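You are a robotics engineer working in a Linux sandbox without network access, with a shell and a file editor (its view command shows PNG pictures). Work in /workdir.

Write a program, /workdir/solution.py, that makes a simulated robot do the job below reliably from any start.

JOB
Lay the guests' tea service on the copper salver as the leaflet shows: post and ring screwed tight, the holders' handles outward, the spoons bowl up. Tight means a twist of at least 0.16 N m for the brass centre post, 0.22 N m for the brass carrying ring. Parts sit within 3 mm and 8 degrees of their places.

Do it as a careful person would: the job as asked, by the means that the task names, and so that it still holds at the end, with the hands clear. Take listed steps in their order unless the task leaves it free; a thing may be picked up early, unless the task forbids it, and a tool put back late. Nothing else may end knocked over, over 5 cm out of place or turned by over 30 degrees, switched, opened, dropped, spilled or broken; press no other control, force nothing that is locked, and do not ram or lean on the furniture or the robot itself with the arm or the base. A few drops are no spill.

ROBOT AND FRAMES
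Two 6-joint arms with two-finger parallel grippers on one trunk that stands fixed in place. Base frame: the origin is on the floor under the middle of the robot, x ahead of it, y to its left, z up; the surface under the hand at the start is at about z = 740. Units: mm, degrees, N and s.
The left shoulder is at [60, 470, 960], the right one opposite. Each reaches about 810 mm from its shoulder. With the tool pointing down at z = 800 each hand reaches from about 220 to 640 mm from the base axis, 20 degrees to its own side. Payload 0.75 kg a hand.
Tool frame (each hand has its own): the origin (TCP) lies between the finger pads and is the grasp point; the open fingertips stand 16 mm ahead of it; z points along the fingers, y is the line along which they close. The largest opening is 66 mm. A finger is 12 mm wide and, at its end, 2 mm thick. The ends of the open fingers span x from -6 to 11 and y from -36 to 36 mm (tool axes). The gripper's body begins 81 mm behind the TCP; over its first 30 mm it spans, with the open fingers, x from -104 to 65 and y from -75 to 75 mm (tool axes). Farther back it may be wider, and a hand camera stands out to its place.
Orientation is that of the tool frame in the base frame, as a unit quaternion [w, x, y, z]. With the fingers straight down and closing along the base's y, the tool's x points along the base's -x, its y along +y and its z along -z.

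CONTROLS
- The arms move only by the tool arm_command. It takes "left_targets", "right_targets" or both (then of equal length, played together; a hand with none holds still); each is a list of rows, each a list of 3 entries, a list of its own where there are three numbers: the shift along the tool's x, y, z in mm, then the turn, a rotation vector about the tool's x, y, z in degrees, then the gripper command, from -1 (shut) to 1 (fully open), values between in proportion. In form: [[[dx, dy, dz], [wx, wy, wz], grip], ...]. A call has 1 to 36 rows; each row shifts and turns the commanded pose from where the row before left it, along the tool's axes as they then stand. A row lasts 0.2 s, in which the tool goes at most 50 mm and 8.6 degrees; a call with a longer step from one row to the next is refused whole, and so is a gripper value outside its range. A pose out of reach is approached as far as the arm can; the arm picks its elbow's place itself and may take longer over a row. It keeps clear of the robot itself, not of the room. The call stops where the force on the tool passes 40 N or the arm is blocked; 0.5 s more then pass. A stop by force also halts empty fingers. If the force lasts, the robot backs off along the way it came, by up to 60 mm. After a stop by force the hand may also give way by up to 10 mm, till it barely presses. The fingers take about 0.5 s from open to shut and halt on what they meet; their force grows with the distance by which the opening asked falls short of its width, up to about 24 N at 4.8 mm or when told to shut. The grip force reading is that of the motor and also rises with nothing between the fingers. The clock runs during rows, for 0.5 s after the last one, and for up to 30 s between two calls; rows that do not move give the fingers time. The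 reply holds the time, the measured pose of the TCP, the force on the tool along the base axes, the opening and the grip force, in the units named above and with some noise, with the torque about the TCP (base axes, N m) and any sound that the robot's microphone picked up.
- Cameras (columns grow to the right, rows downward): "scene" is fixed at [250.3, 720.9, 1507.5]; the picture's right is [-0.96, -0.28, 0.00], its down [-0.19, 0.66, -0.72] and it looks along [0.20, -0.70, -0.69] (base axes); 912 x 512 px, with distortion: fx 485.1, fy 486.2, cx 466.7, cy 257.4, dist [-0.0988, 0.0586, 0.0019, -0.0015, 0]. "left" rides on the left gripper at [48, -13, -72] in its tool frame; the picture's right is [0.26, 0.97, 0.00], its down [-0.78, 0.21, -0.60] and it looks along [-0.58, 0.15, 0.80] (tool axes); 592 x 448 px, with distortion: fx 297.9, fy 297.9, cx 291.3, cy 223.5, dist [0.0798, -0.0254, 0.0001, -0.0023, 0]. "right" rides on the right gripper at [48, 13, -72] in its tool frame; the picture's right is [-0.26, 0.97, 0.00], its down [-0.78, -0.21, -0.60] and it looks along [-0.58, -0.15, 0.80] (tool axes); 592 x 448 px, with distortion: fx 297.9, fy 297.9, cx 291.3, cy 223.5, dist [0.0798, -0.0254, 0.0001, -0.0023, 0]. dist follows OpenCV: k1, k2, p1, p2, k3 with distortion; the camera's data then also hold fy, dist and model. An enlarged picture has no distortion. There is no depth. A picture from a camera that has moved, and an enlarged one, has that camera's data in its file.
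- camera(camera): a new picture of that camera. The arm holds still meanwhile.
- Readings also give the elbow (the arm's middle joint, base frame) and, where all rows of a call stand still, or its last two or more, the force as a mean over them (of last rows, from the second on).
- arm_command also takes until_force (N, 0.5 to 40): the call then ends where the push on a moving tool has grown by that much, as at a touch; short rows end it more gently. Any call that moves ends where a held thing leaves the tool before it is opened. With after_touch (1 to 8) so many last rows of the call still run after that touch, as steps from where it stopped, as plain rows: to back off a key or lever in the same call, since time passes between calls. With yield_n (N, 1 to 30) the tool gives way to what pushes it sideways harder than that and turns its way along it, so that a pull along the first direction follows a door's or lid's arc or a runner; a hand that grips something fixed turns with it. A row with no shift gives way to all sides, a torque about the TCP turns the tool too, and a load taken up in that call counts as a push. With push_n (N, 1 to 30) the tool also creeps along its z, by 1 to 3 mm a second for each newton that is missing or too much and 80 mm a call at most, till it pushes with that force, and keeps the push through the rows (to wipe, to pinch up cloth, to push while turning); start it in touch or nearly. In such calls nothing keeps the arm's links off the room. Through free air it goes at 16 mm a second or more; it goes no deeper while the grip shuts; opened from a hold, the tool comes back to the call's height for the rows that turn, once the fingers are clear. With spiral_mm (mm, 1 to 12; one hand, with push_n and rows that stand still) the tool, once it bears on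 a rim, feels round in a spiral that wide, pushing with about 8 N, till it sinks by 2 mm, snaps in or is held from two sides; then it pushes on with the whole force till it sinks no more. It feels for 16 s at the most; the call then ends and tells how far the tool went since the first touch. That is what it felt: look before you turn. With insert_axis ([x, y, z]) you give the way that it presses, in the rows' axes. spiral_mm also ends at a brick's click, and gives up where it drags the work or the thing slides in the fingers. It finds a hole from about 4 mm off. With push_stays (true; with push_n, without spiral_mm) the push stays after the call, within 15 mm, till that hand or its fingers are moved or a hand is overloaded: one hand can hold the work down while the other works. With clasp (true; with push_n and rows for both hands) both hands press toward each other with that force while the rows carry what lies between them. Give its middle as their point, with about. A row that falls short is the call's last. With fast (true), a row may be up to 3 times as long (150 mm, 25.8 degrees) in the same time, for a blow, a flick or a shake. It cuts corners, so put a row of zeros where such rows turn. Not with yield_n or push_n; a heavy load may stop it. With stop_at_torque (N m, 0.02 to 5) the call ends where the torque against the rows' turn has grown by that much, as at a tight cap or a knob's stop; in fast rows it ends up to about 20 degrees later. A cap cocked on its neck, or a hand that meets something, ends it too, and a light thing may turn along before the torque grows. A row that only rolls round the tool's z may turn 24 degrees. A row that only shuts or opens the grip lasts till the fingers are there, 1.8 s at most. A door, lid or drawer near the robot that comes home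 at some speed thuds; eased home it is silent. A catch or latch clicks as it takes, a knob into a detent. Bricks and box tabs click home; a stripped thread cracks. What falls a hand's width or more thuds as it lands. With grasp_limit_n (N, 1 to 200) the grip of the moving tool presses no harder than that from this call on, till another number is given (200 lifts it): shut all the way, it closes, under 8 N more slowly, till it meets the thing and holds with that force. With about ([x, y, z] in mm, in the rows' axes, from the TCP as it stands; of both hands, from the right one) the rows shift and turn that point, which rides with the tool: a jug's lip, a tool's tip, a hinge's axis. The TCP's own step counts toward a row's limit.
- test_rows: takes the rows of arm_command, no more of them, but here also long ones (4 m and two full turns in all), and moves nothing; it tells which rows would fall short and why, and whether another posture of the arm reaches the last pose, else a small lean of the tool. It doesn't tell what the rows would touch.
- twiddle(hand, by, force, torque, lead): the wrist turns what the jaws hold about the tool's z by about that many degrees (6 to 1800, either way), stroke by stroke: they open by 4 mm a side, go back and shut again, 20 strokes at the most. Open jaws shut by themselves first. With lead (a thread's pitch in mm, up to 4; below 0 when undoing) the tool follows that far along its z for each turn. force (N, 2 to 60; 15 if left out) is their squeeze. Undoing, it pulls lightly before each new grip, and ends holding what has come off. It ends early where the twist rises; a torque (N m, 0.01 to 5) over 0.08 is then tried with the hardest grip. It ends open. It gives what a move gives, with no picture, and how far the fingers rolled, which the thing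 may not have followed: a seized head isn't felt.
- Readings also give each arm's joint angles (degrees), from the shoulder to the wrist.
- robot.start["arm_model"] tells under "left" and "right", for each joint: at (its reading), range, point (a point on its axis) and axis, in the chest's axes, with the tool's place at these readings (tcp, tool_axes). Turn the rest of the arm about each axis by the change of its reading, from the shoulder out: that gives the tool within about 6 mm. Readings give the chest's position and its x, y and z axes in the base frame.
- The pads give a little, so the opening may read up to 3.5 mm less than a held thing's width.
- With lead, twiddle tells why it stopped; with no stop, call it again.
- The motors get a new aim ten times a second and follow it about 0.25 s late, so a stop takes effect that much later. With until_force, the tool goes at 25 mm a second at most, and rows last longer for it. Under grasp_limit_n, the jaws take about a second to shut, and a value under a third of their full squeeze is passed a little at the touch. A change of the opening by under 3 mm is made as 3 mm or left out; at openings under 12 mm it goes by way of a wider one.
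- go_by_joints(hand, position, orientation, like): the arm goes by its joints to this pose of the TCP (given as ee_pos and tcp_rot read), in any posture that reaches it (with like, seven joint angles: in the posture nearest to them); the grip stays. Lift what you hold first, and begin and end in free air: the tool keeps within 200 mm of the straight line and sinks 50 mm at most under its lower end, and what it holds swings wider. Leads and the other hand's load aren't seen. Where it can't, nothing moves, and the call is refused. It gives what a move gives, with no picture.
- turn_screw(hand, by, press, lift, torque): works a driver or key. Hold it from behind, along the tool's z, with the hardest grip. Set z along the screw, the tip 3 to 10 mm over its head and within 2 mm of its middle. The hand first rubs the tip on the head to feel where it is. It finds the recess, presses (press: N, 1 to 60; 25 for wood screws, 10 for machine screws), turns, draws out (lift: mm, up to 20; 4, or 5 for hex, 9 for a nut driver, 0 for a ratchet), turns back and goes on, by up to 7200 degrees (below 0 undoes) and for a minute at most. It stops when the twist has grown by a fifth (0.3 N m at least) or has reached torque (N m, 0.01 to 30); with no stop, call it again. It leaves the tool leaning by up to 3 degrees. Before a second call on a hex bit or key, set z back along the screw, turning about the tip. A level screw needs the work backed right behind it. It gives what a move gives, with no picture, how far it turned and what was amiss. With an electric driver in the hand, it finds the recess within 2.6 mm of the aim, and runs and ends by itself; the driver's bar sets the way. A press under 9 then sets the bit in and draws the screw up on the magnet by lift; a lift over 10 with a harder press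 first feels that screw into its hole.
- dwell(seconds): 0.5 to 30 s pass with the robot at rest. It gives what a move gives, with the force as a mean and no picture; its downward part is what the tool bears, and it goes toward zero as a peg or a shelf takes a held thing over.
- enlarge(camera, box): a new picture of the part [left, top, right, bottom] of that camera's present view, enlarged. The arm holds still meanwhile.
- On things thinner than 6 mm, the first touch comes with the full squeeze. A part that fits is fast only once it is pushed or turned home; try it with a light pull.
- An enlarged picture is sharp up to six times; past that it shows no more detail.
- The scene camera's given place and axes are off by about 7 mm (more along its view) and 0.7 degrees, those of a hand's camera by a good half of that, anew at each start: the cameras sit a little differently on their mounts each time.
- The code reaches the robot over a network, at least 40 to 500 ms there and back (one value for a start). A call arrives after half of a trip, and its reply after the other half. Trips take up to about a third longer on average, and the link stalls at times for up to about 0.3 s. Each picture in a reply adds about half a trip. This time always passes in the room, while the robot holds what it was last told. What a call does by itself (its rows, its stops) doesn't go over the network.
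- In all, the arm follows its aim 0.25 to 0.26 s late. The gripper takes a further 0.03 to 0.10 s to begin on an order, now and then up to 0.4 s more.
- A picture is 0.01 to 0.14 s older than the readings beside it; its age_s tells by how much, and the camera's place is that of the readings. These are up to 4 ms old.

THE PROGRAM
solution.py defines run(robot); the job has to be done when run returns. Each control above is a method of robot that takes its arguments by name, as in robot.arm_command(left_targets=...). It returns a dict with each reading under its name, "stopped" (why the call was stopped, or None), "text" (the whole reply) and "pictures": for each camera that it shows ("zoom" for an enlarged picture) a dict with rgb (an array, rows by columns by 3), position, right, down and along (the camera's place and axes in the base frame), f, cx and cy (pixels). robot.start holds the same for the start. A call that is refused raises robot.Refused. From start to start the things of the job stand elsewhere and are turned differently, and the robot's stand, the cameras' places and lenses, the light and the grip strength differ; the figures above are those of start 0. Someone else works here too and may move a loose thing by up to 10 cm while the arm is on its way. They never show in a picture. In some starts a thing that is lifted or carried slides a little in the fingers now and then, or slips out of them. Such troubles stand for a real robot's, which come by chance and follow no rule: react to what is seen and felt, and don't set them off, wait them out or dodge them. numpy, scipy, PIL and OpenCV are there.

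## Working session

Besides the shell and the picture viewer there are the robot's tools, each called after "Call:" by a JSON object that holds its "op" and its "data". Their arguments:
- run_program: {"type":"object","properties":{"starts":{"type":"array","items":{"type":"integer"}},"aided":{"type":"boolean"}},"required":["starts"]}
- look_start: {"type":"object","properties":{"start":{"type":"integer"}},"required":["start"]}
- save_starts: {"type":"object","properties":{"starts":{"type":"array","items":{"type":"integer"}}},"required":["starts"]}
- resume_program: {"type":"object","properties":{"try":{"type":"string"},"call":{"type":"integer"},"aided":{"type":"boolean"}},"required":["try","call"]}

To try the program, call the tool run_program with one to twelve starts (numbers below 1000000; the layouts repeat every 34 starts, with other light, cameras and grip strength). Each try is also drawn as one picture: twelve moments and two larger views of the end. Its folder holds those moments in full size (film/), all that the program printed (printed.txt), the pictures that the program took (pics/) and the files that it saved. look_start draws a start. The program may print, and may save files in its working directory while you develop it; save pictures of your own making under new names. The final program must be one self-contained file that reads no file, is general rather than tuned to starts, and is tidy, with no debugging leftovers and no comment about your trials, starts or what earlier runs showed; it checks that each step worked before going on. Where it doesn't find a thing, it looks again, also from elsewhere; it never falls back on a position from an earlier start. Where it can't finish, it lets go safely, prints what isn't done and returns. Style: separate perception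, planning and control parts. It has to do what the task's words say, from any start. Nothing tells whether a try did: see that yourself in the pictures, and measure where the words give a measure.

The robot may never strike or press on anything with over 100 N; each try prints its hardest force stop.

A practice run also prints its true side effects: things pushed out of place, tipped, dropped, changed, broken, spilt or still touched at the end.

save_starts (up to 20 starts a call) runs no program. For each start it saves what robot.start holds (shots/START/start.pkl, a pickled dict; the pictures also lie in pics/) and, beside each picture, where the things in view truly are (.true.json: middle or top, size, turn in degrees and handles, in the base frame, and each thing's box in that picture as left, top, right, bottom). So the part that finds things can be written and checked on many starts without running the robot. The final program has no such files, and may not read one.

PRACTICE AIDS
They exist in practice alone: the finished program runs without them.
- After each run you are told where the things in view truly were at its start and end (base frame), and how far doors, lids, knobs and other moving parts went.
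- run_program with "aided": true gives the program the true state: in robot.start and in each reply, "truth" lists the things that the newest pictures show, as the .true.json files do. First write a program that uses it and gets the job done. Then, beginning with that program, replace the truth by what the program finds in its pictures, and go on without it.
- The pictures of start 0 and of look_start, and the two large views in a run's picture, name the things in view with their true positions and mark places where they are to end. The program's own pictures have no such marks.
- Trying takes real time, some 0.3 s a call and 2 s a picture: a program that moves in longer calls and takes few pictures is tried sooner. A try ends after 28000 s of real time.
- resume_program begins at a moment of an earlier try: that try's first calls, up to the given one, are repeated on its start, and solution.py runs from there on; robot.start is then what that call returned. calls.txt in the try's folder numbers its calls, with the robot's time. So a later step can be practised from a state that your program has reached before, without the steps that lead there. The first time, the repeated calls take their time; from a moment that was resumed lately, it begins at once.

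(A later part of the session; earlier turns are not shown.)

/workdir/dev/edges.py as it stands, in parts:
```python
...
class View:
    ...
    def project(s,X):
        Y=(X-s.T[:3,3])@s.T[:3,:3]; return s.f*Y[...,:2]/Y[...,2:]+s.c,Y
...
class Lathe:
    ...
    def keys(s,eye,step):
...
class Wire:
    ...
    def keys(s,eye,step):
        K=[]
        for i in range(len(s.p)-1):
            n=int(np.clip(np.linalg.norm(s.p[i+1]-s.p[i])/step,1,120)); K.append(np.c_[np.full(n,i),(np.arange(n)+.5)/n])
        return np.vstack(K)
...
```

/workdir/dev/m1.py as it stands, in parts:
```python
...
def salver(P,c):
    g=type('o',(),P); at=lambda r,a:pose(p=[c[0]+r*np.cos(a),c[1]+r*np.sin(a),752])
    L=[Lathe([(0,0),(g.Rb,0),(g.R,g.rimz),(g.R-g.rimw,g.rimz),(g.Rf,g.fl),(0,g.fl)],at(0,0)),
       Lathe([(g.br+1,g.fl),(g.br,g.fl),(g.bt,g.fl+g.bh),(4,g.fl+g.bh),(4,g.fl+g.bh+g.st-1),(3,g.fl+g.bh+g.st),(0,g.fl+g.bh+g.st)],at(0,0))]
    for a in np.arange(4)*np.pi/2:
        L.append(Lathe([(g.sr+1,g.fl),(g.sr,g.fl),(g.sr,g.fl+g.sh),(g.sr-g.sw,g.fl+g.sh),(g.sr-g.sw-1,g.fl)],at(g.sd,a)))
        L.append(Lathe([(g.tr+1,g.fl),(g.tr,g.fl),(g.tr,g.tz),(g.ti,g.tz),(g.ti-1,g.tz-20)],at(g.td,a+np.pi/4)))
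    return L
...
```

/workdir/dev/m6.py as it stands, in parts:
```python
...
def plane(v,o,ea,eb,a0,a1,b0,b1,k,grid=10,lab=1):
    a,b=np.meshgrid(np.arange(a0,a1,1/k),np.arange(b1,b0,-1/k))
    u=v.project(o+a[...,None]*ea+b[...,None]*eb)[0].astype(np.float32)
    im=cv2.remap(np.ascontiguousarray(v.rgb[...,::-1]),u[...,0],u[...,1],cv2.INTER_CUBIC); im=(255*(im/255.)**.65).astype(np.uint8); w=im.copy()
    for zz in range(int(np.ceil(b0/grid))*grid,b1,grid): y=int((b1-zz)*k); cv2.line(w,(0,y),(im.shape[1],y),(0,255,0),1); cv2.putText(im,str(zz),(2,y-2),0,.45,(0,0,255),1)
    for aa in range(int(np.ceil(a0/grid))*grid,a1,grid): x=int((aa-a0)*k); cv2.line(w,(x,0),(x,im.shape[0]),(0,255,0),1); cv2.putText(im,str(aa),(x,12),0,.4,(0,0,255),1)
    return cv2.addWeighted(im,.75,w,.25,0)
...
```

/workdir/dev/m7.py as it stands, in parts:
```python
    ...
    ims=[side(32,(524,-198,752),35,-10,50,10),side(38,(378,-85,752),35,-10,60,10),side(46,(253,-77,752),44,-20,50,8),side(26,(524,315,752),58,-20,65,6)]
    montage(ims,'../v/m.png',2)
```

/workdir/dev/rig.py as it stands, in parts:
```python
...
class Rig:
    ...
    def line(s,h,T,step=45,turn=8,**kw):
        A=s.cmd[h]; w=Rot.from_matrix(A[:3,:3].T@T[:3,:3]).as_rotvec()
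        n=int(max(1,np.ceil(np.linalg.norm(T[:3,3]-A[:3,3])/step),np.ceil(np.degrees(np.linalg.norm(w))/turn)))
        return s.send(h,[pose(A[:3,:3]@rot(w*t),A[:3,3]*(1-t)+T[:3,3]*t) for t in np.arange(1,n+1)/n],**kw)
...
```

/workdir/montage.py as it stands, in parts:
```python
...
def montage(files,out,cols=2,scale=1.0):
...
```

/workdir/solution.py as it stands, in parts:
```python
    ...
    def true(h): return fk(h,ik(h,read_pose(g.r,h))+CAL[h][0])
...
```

View /workdir/v/m.png

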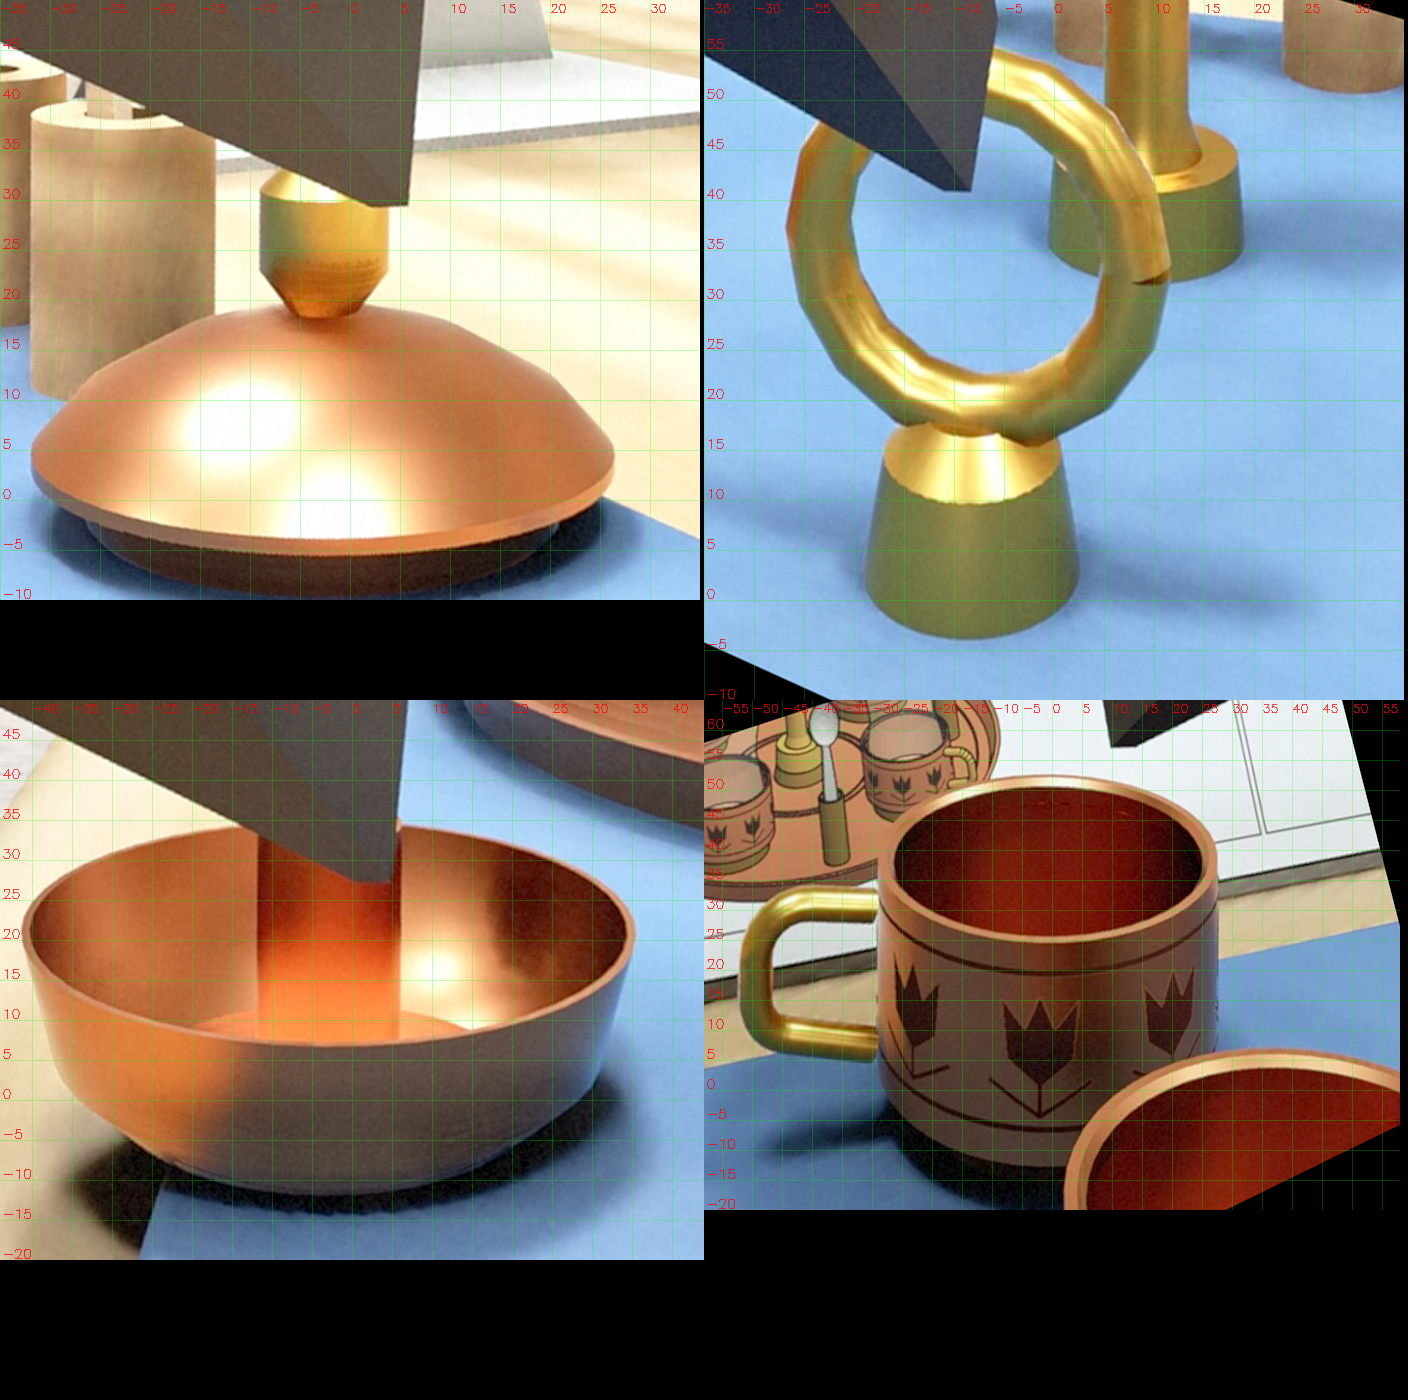

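```bash
cd /workdir; python3 - <<'E'
import json,collections
c=collections.defaultdict(list)
for s in range(34):
    T=json.load(open(f'shots/{s}/pics/000_scene.true.json'))['things']
    c[tuple(T[0]['centre'][:2])].append(s)
import numpy as np
for k in sorted(c): print(k,c[k],round(np.hypot(k[0]-60,k[1]-470)),round(np.hypot(k[0]-60,k[1]+470)))
E
cd dev; python3 - <<'E'
import pickle,sys,cv2,numpy as np
sys.path.insert(0,'..'); from montage import montage
from edges import *
M=pickle.load(open('m4.pkl','rb')); print(type(M), M[0].keys() if isinstance(M,list) else None)
L=pickle.load(open('../runs/005_start2/log.pkl','rb'))
ims=[]
for i in range(12,len(L),3):
    im=np.ascontiguousarray(L[i]['pic']['rgb'][...,::-1]); cv2.putText(im,str(i),(10,40),0,1.3,(0,0,255),3); ims.append(im)
montage(ims,'../v/m.png',6,.5)
E
```

```text
(385.0, 70.0) [5, 20, 30] 515 630
(385.0, 120.0) [2, 17] 478 674
(385.0, 170.0) [13, 16] 442 718
(435.0, 20.0) [23, 25] 586 617
(435.0, 70.0) [18, 32] 548 657
(435.0, 120.0) [7, 29, 33] 513 699
(435.0, 170.0) [19, 22, 27, 31] 480 742
(485.0, 70.0) [0, 10, 14, 21] 584 687
(485.0, 120.0) [1, 6, 8, 9, 12, 28] 551 727
(485.0, 170.0) [11, 26] 520 768
(485.0, 220.0) [3, 4] 493 810
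(535.0, 170.0) [15, 24] 562 797
<class 'list'> dict_keys(['s', 'i', 'h', 'T', 'T0', 'r', 'cmd', 'a', 'n'])
```

View /workdir/v/m.png

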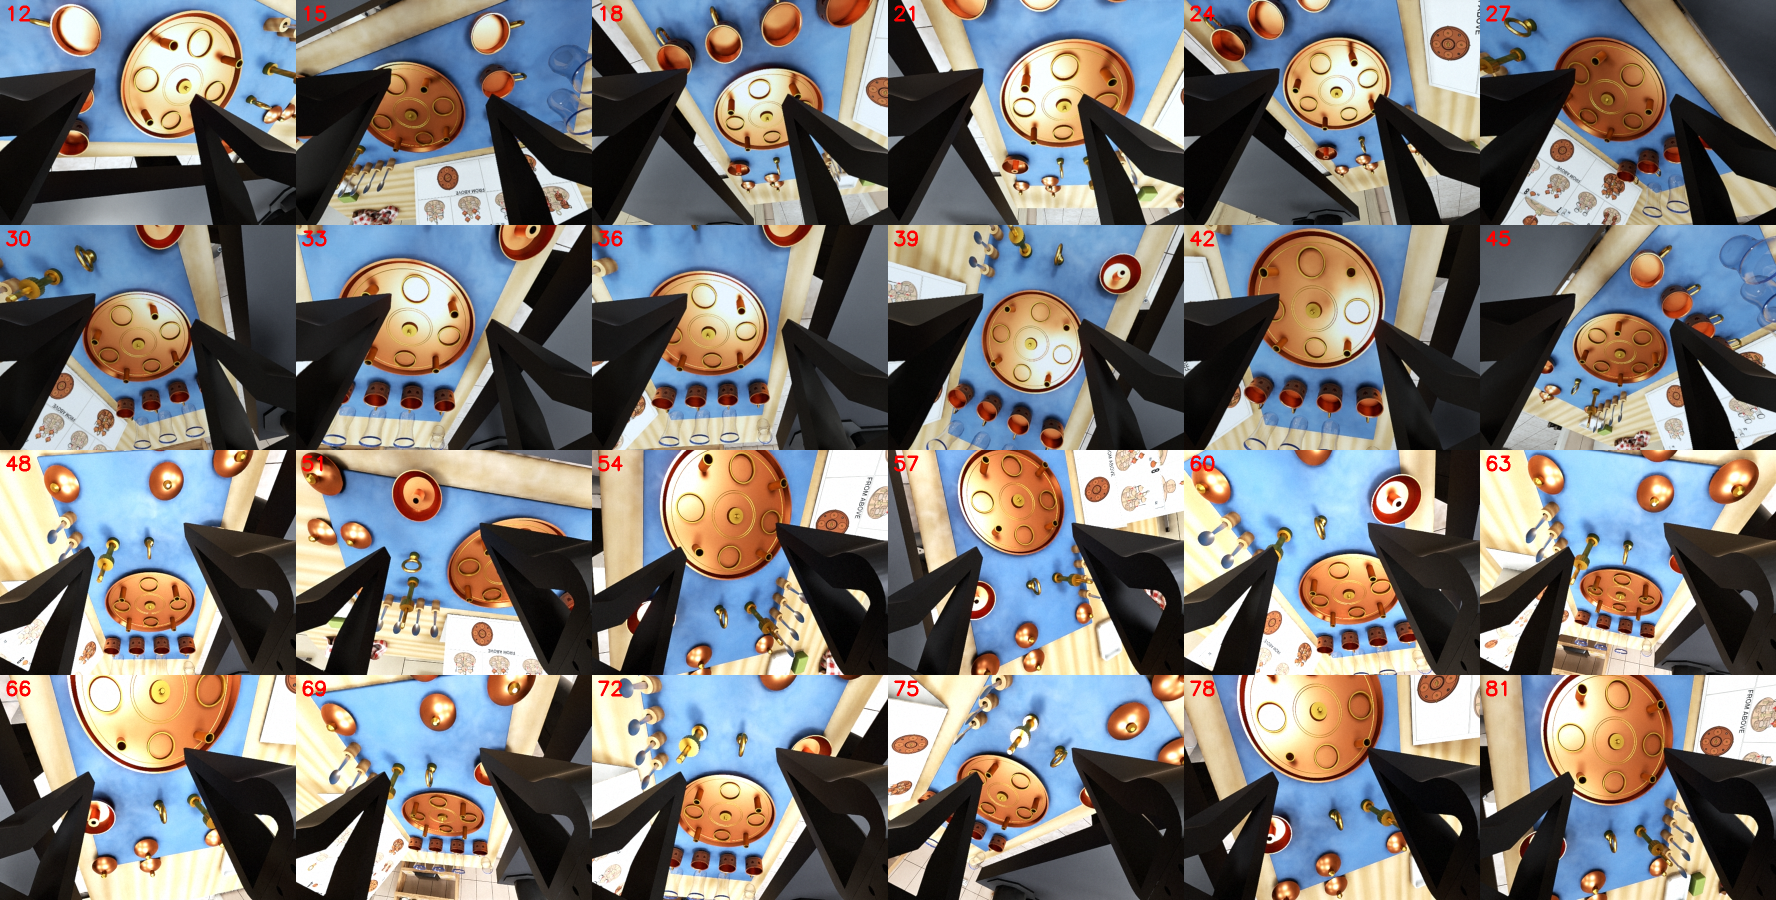

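```bash
cd /workdir/dev; python3 - <<'E'
import pickle,sys,cv2,numpy as np
sys.path.insert(0,'..'); from montage import montage
from edges import *
import io,contextlib
with contextlib.redirect_stdout(io.StringIO()): from m6 import plane
M={(o['s'],o['i']):o for o in pickle.load(open('m4.pkl','rb'))}
_,Ts=pickle.load(open('m2.pkl','rb'))
L=pickle.load(open('../runs/005_start2/log.pkl','rb'))
ims=[]
ex,ey,ez=np.eye(3)
for i in (27,57,11):
    v=View(L[i]['pic']); v.T=M[2,i]['T'] if i>11 else Ts[0]
    ims.append(plane(v,np.array([385,120,740.]),ex,ey,-350,450,-500,500,.9,50))
montage(ims,'../v/m.png',3)
print(L[11]['box'],L[0]['box'],Ts[0])
E
```

```text
[np.float64(228.292359484529), np.float64(89.20833143441405), np.float64(684.5428629352173), np.float64(408.58368384989586)] None [[ 7.30531739e-01 -4.03303161e-01  5.51062555e-01 -2.09761661e+02]
 [-6.82870688e-01 -4.27522008e-01  5.92378727e-01 -5.50810888e+02]
 [-3.31684315e-03 -8.09055927e-01 -5.87722303e-01  1.40776954e+03]
 [ 0.00000000e+00  0.00000000e+00  0.00000000e+00  1.00000000e+00]]
```

View /workdir/v/m.png

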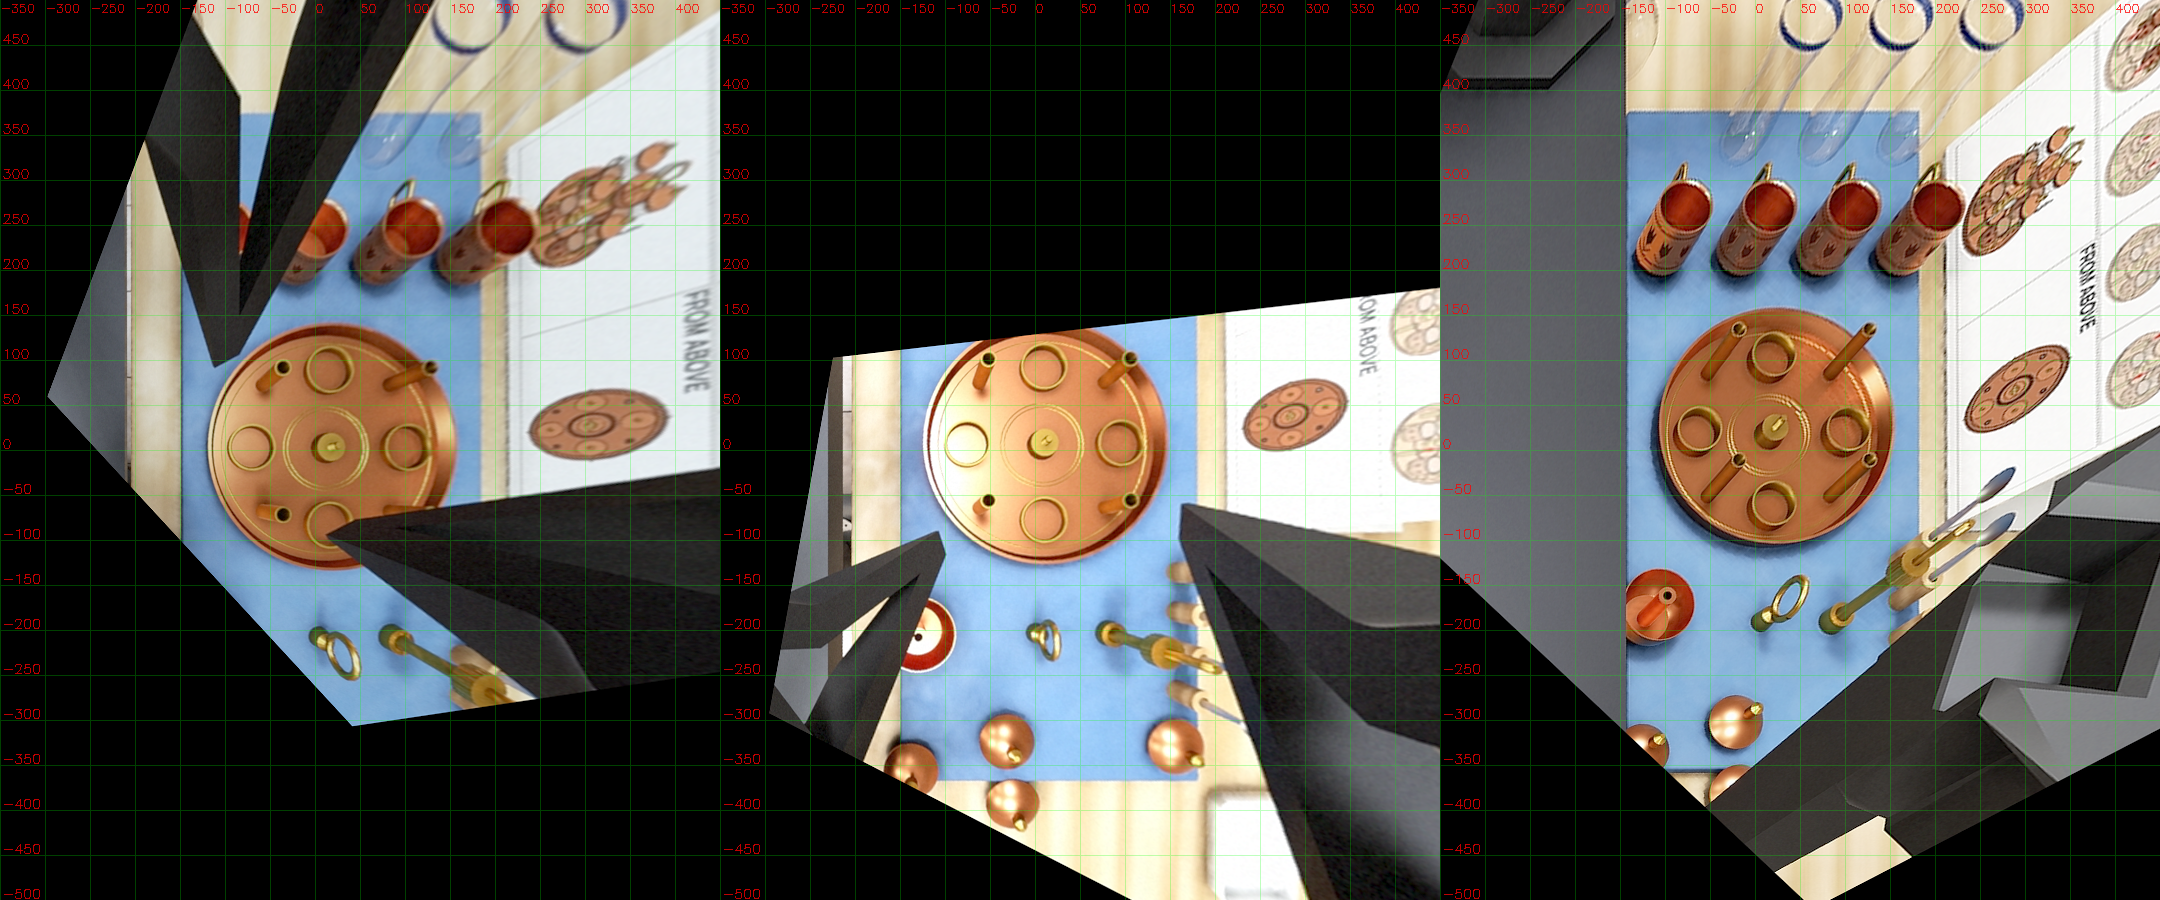

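```bash
cd /workdir/dev; python3 - <<'E'
import pickle,sys,cv2,numpy as np
sys.path.insert(0,'..'); from montage import montage
from edges import *
import io,contextlib
with contextlib.redirect_stdout(io.StringIO()): from m6 import plane
M={(o['s'],o['i']):o for o in pickle.load(open('m4.pkl','rb'))}
_,Ts=pickle.load(open('m2.pkl','rb'))
o=np.array([385,120,0])
for c,p in ((Ts[0][:3,3],(425,500,740)),(M[2,27]['T'][:3,3],(450,490,740))):
    c=c-o; p=np.array(p); t=(335-c[1])/(p[1]-c[1]); print(c+o,c+(p-c)*t)
for i in (27,57): print(M[2,i]['T'][:3,3])
ex,ey,ez=np.eye(3)
ims=[]
for s,c in ((0,(485,70)),(3,(485,220))):
    st=pickle.load(open(f'../shots/{s}/start.pkl','rb')); p=st['pictures']['scene']; v=View(p); print(v.T[:3,3])
    ims.append(plane(v,np.array([*c,740.])+[0,335,0],ex,ez,100,500,-20,400,1.5,50))
L=pickle.load(open('../runs/005_start2/log.pkl','rb'))
for i in (36,42,57,11):
    v=View(L[i]['pic']); v.T=M[2,i]['T'] if i>11 else Ts[0]
    ims.append(plane(v,np.array([0,0,880.]),ex,ey,-100,400,-200,500,.9,50)); print(i,v.T[:3,3])
montage(ims,'../v/m.png',3)
E
```

```text
[-209.76166135 -550.81088797 1407.76954191] [281.28706066 335.         834.107405  ]
[ 183.99999042   74.48022742 1040.17795729] [261.57558198 335.         826.88303544]
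[ 183.99999042   74.48022742 1040.17795729]
[ 240.18811856   -5.86255443 1099.28439857]
[ 250.3  720.9 1507.5]
[ 260.  1015.6 1464.4]
36 [ 338.52832875  -62.59441591 1037.48467339]
42 [ 314.21813097   45.6954087  1035.97122493]
57 [ 240.18811856   -5.86255443 1099.28439857]
11 [-209.76166135 -550.81088797 1407.76954191]
```

View /workdir/v/m.png

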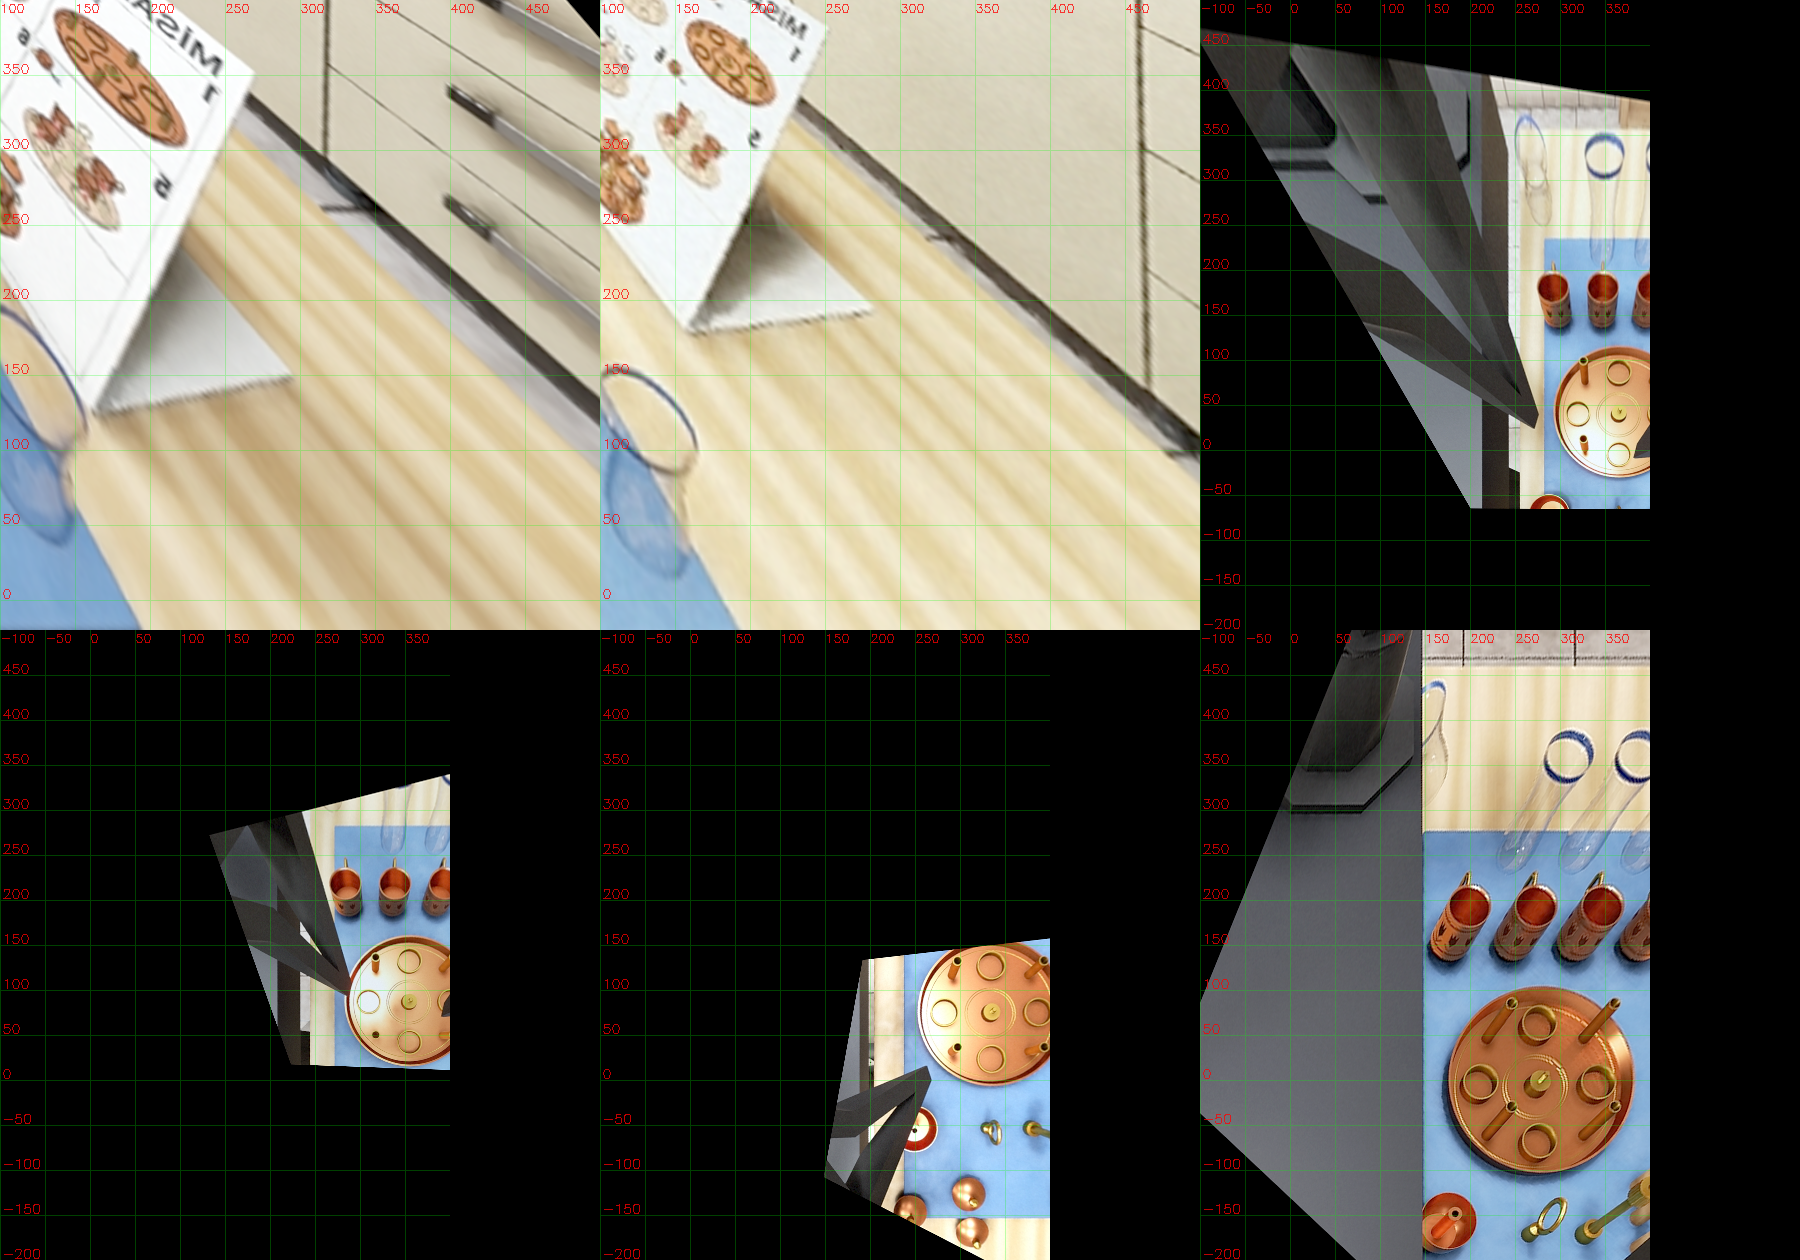

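```bash
cd /workdir/dev; python3 - <<'E'
import pickle,sys,cv2,json,numpy as np
sys.path.insert(0,'..'); from montage import montage
from edges import *
ims=[]
for s in range(34):
    c=json.load(open(f'../shots/{s}/pics/000_scene.true.json'))['things'][0]['centre']
    st=pickle.load(open(f'../shots/{s}/start.pkl','rb')); p=st['pictures']['scene']; v=View(p)
    j=json.load(open(f'../shots/{s}/pics/000_scene.json'))
    a,b=np.meshgrid(np.arange(-280,520,3.),np.arange(620,-620,-3.))
    X=np.dstack([a+c[0],b+c[1],0*a+740]); Y=v.project(X)[1]
    u=cv2.projectPoints(Y.reshape(-1,1,3),np.zeros(3),np.zeros(3),np.array([[p['f'],0,p['cx']],[0,p['f'],p['cy']],[0,0,1]]),np.array(j['dist'],float))[0].reshape(*a.shape,2).astype(np.float32)
    im=cv2.remap(np.ascontiguousarray(v.rgb[...,::-1]),u[...,0],u[...,1],cv2.INTER_AREA)
    cv2.line(im,(160,0),(160,500),(0,0,255),1); cv2.putText(im,str(s),(5,25),0,.9,(0,255,0),2); ims.append(im)
montage(ims,'../v/m.png',9)
print(p.keys())
E
```

```text
dict_keys(['position', 'right', 'down', 'along', 'f', 'cx', 'cy', 'fy', 'dist', 'model', 'age_s', 'rgb'])
```

View /workdir/v/m.png

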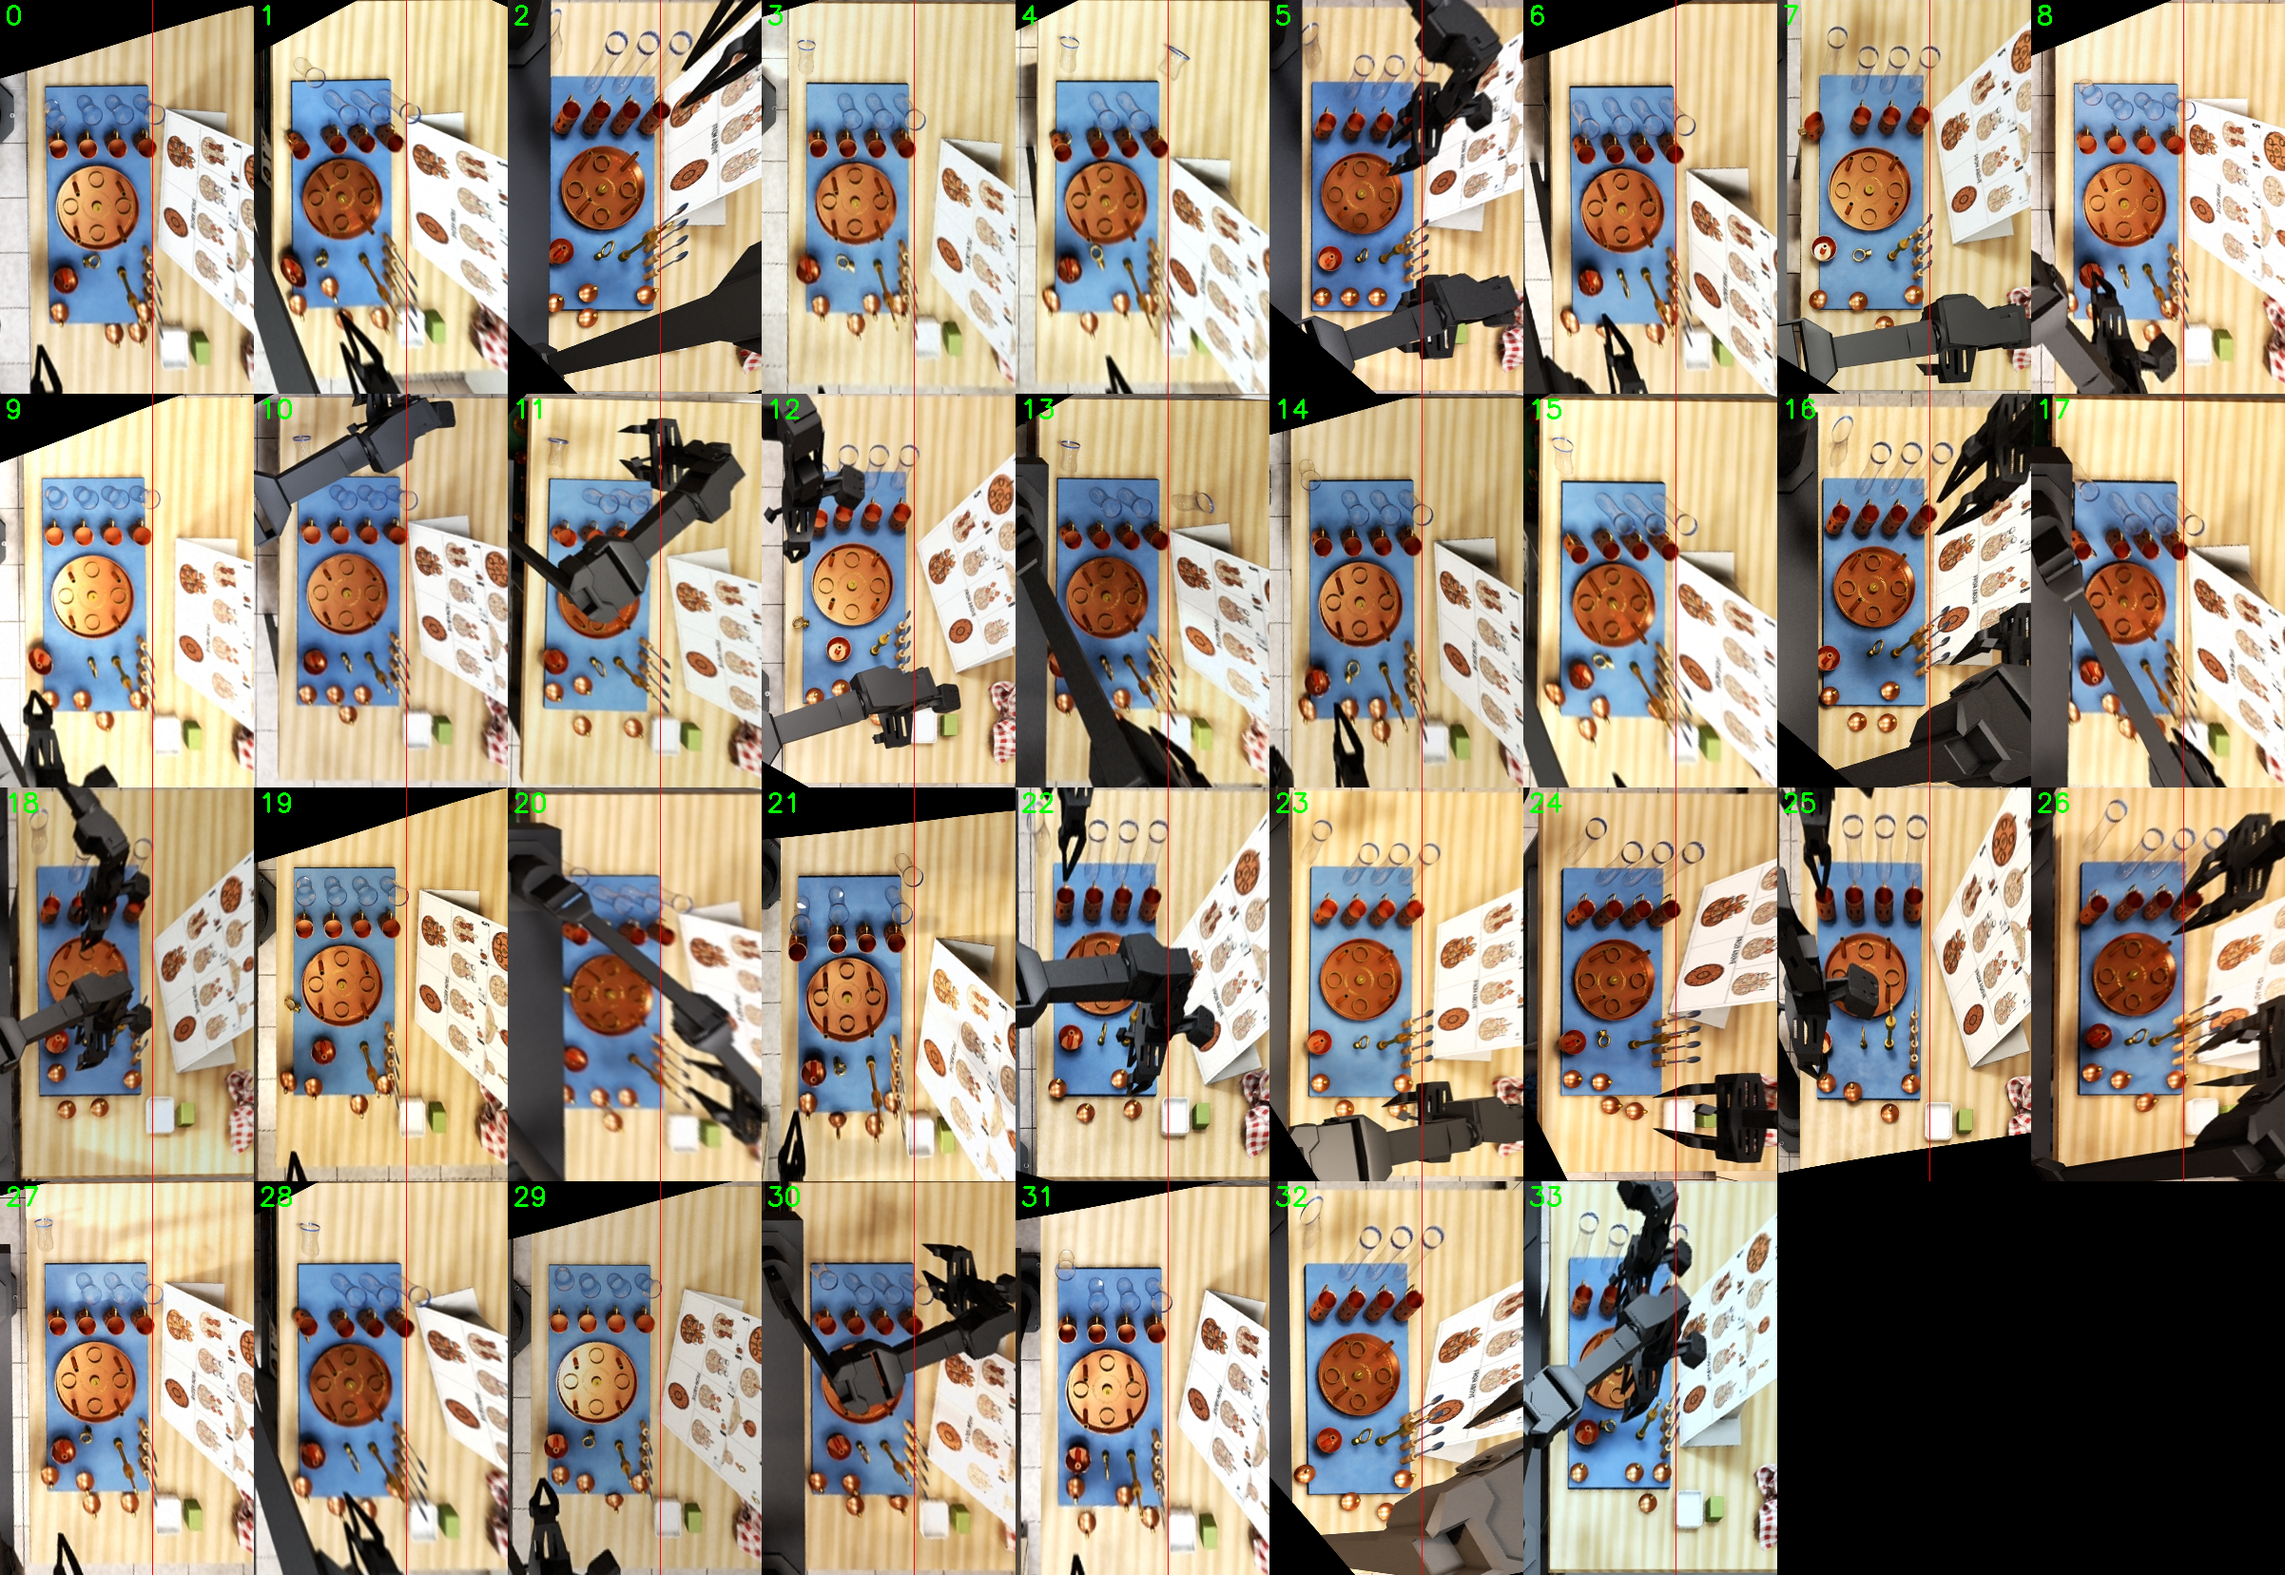

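```bash
cd /workdir
cat dev/d1.py; cat runs/006_start2/solution.py | head -50; wc runs/00[67]_start2/*.txt; cd dev;  python3 - <<'E'
import pickle,sys,cv2,numpy as np
sys.path.insert(0,'..'); from montage import montage
L=pickle.load(open('../runs/008_start2/log.pkl','rb'))
g=lambda e:(255*(np.ascontiguousarray(e['pic']['rgb'][...,::-1])/255.)**.6).astype(np.uint8)
ims=[g(L[i]) for i in (8,11,14,17,25,39)]
montage(ims,'../v/m.png',3)
E
```

```text
from kin import *
import pickle
from scipy.optimize import least_squares
out=pickle.load(open('m4.pkl','rb'))
def frames(h,q):
    s=np.array([60,470*SIDE[h],960.]); R0=rz(q[0]); R1=R0@ry(q[1]); e=s+R1@UP; R2=R1@ry(q[2]); w=e+R2[:,2]*FORE; R3=R2@rz(q[3]); R4=R3@ry(q[4]); R5=R4@rz(q[5])
    return np.array([s,s,e,w,w,w]),np.array([[0,0,1],R0[:,1],R0[:,1],R2[:,2],R3[:,1],R4[:,2]]),pose(R5,w+R5[:,2]*HAND)
def grav(h,q):
    p,a,T=frames(h,q); m=[(.8,(p[1]+p[2])/2,2),(.8,(p[2]+p[3])/2,3),(.9,(T@[-12,0,-110,1])[:3],6)]; t=np.zeros(6)
    for kg,c,n in m: t[:n]+=(np.cross(c-p[:n],[0,0,-9.81e-3*kg])*a[:n]).sum(1)
    return t
def lg(T): return np.r_[T[:3,3],Rot.from_matrix(T[:3,:3]).as_rotvec()]
def ex(x): return pose(rot(x[3:]),x[:3])
MOUNT={h:np.mean([inv(read_pose(o['r'],h))@o['T0'] for o in out if o['h']==h],0) for h in SIDE}
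for h in SIDE: u,_,vt=np.linalg.svd(MOUNT[h][:3,:3]); MOUNT[h][:3,:3]=u@vt
if __name__=='__main__':
  np.set_printoptions(suppress=True,linewidth=200,precision=2); print(MOUNT)
  for s in (2,5,16):
    for h in SIDE:
        O=[o for o in out if o['s']==s and o['h']==h]; Q=[ik(h,o['T0']@inv(MOUNT[h])) for o in O]; Gv=[grav(h,q) for q in Q]
        E=[q-ik(h,o['cmd'][h]) for q,o in zip(Q,O)]
        for mode in (0,1,2,3):
            def res(x,raw=False):
                r=[]
                for o,q,g,e in zip(O,Q,Gv,E):
                    d=np.radians(x[:6]+(mode>0)*x[12:18]*g+(mode>1)*x[18:24]*np.tanh(g/.03))+(mode>2)*x[24:30]*e
                    r.append(lg(inv(fk(h,q+d))@o['T']@inv(ex(x[6:12]*[1,1,1,.01745,.01745,.01745])@MOUNT[h]))*[1,1,1,57.3,57.3,57.3])
                r=np.array(r)
                return r if raw else np.r_[(r*[1,1,1,4,4,4]).ravel(),x*.05]
            x=least_squares(res,np.zeros(30),loss='soft_l1').x
            print(s,h,mode,'rms',1.48*np.median(np.abs(res(x,True)),0),'off',x[:6],'mnt',x[6:12],'c',x[13:18] if mode else '',x[19:24] if mode>1 else '',x[24:] if mode>2 else '')
import sys; sys.path.insert(0,'/workdir/dev')
from rig import *
def run(robot):
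    sys.stdout=open('out.txt','w'); np.set_printoptions(suppress=True,linewidth=200,precision=2)
    g=Rig(robot); h='left'; D=[]
    T=tool(h,[440,120,950],15,0); g.anchor(h,T); g.show(h,'anchor'); q0=ik(h,T)
    def rec(q,tag):
        g.send(h,[fk(h,q)]); qm=ik(h,read_pose(g.r,h)); D.append((tag,np.degrees(q-q0),np.degrees(qm-q0),g.r[h+'_wrist_force'],g.r[h+'_torque']))
    for j in range(6):
        q=q0.copy(); st=np.radians([.1,.25,.25,.2,.2,.2][j])
        q[j]+=np.radians(3); rec(q,j)
        for k in range(12): q[j]-=st; rec(q,j)
        for k in range(10): q[j]+=st; rec(q,j)
    amp=np.radians([.5,1.5,1.5,1,1,1]); rng=np.random.default_rng(0)
    for k in range(10):
        q=q0+np.radians(rng.normal(0,1.5,6)); g.send(h,[fk(h,q)]); a=np.degrees(ik(h,read_pose(g.r,h))-q)
        g.send(h,[fk(h,q+amp*s) for s in (1,-.85,.7,-.55,.4,-.25,.1,0)]); print('dither',a,np.degrees(ik(h,read_pose(g.r,h))-q),read_pose(g.r,h)[:3,3]-g.cmd[h][:3,3])
    pickle.dump(D,open('D.pkl','wb'))
    h='right'; T=tool(h,[420,-130,900],0,0); g.anchor(h,T); g.show(h,'anchor'); g.send(h,[T]*3,grip=-1); g.show(h)
    T=tool(h,[430,-150,790],0,0); g.line(h,T); g.show(h)
    for k in range(16): T=pose(p=[0,0,-3])@T; g.send(h,[T]); g.show(h,T[2,3])
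    T=tool(h,[430,-150,800],0,0); g.line(h,T); g.show(h,'up')
    for f in (3,8):
        g.line(h,pose(p=[0,0,-60])@T,step=5,until_force=f); g.show(h,'guard'); print(g.r['text'][:300]); g.cmd[h]=read_pose(g.r,h)
        g.send(h,[g.cmd[h]]*2); g.show(h,'still'); g.line(h,T); g.show(h,'up'); g.anchor(h); g.show(h,'anchor')
    g.line(h,pose(p=[0,0,-25])@T); g.show(h)
    g.send(h,[g.cmd[h]]*10,push_n=4); g.show(h,'push'); print(g.r['text'][:300]);  g.cmd[h]=read_pose(g.r,h)
    g.send(h,[g.cmd[h]]*2); g.show(h,'still'); g.line(h,T); g.show(h,'up')
    sys.stdout.flush()
  142   568  3161 runs/006_start2/calls.txt
    2    47   257 runs/006_start2/out.txt
   17    77   949 runs/006_start2/printed.txt
  191   764  4341 runs/007_start2/calls.txt
   76  1395  7850 runs/007_start2/out.txt
    0     0     0 runs/007_start2/printed.txt
  428  2851 16558 total
```

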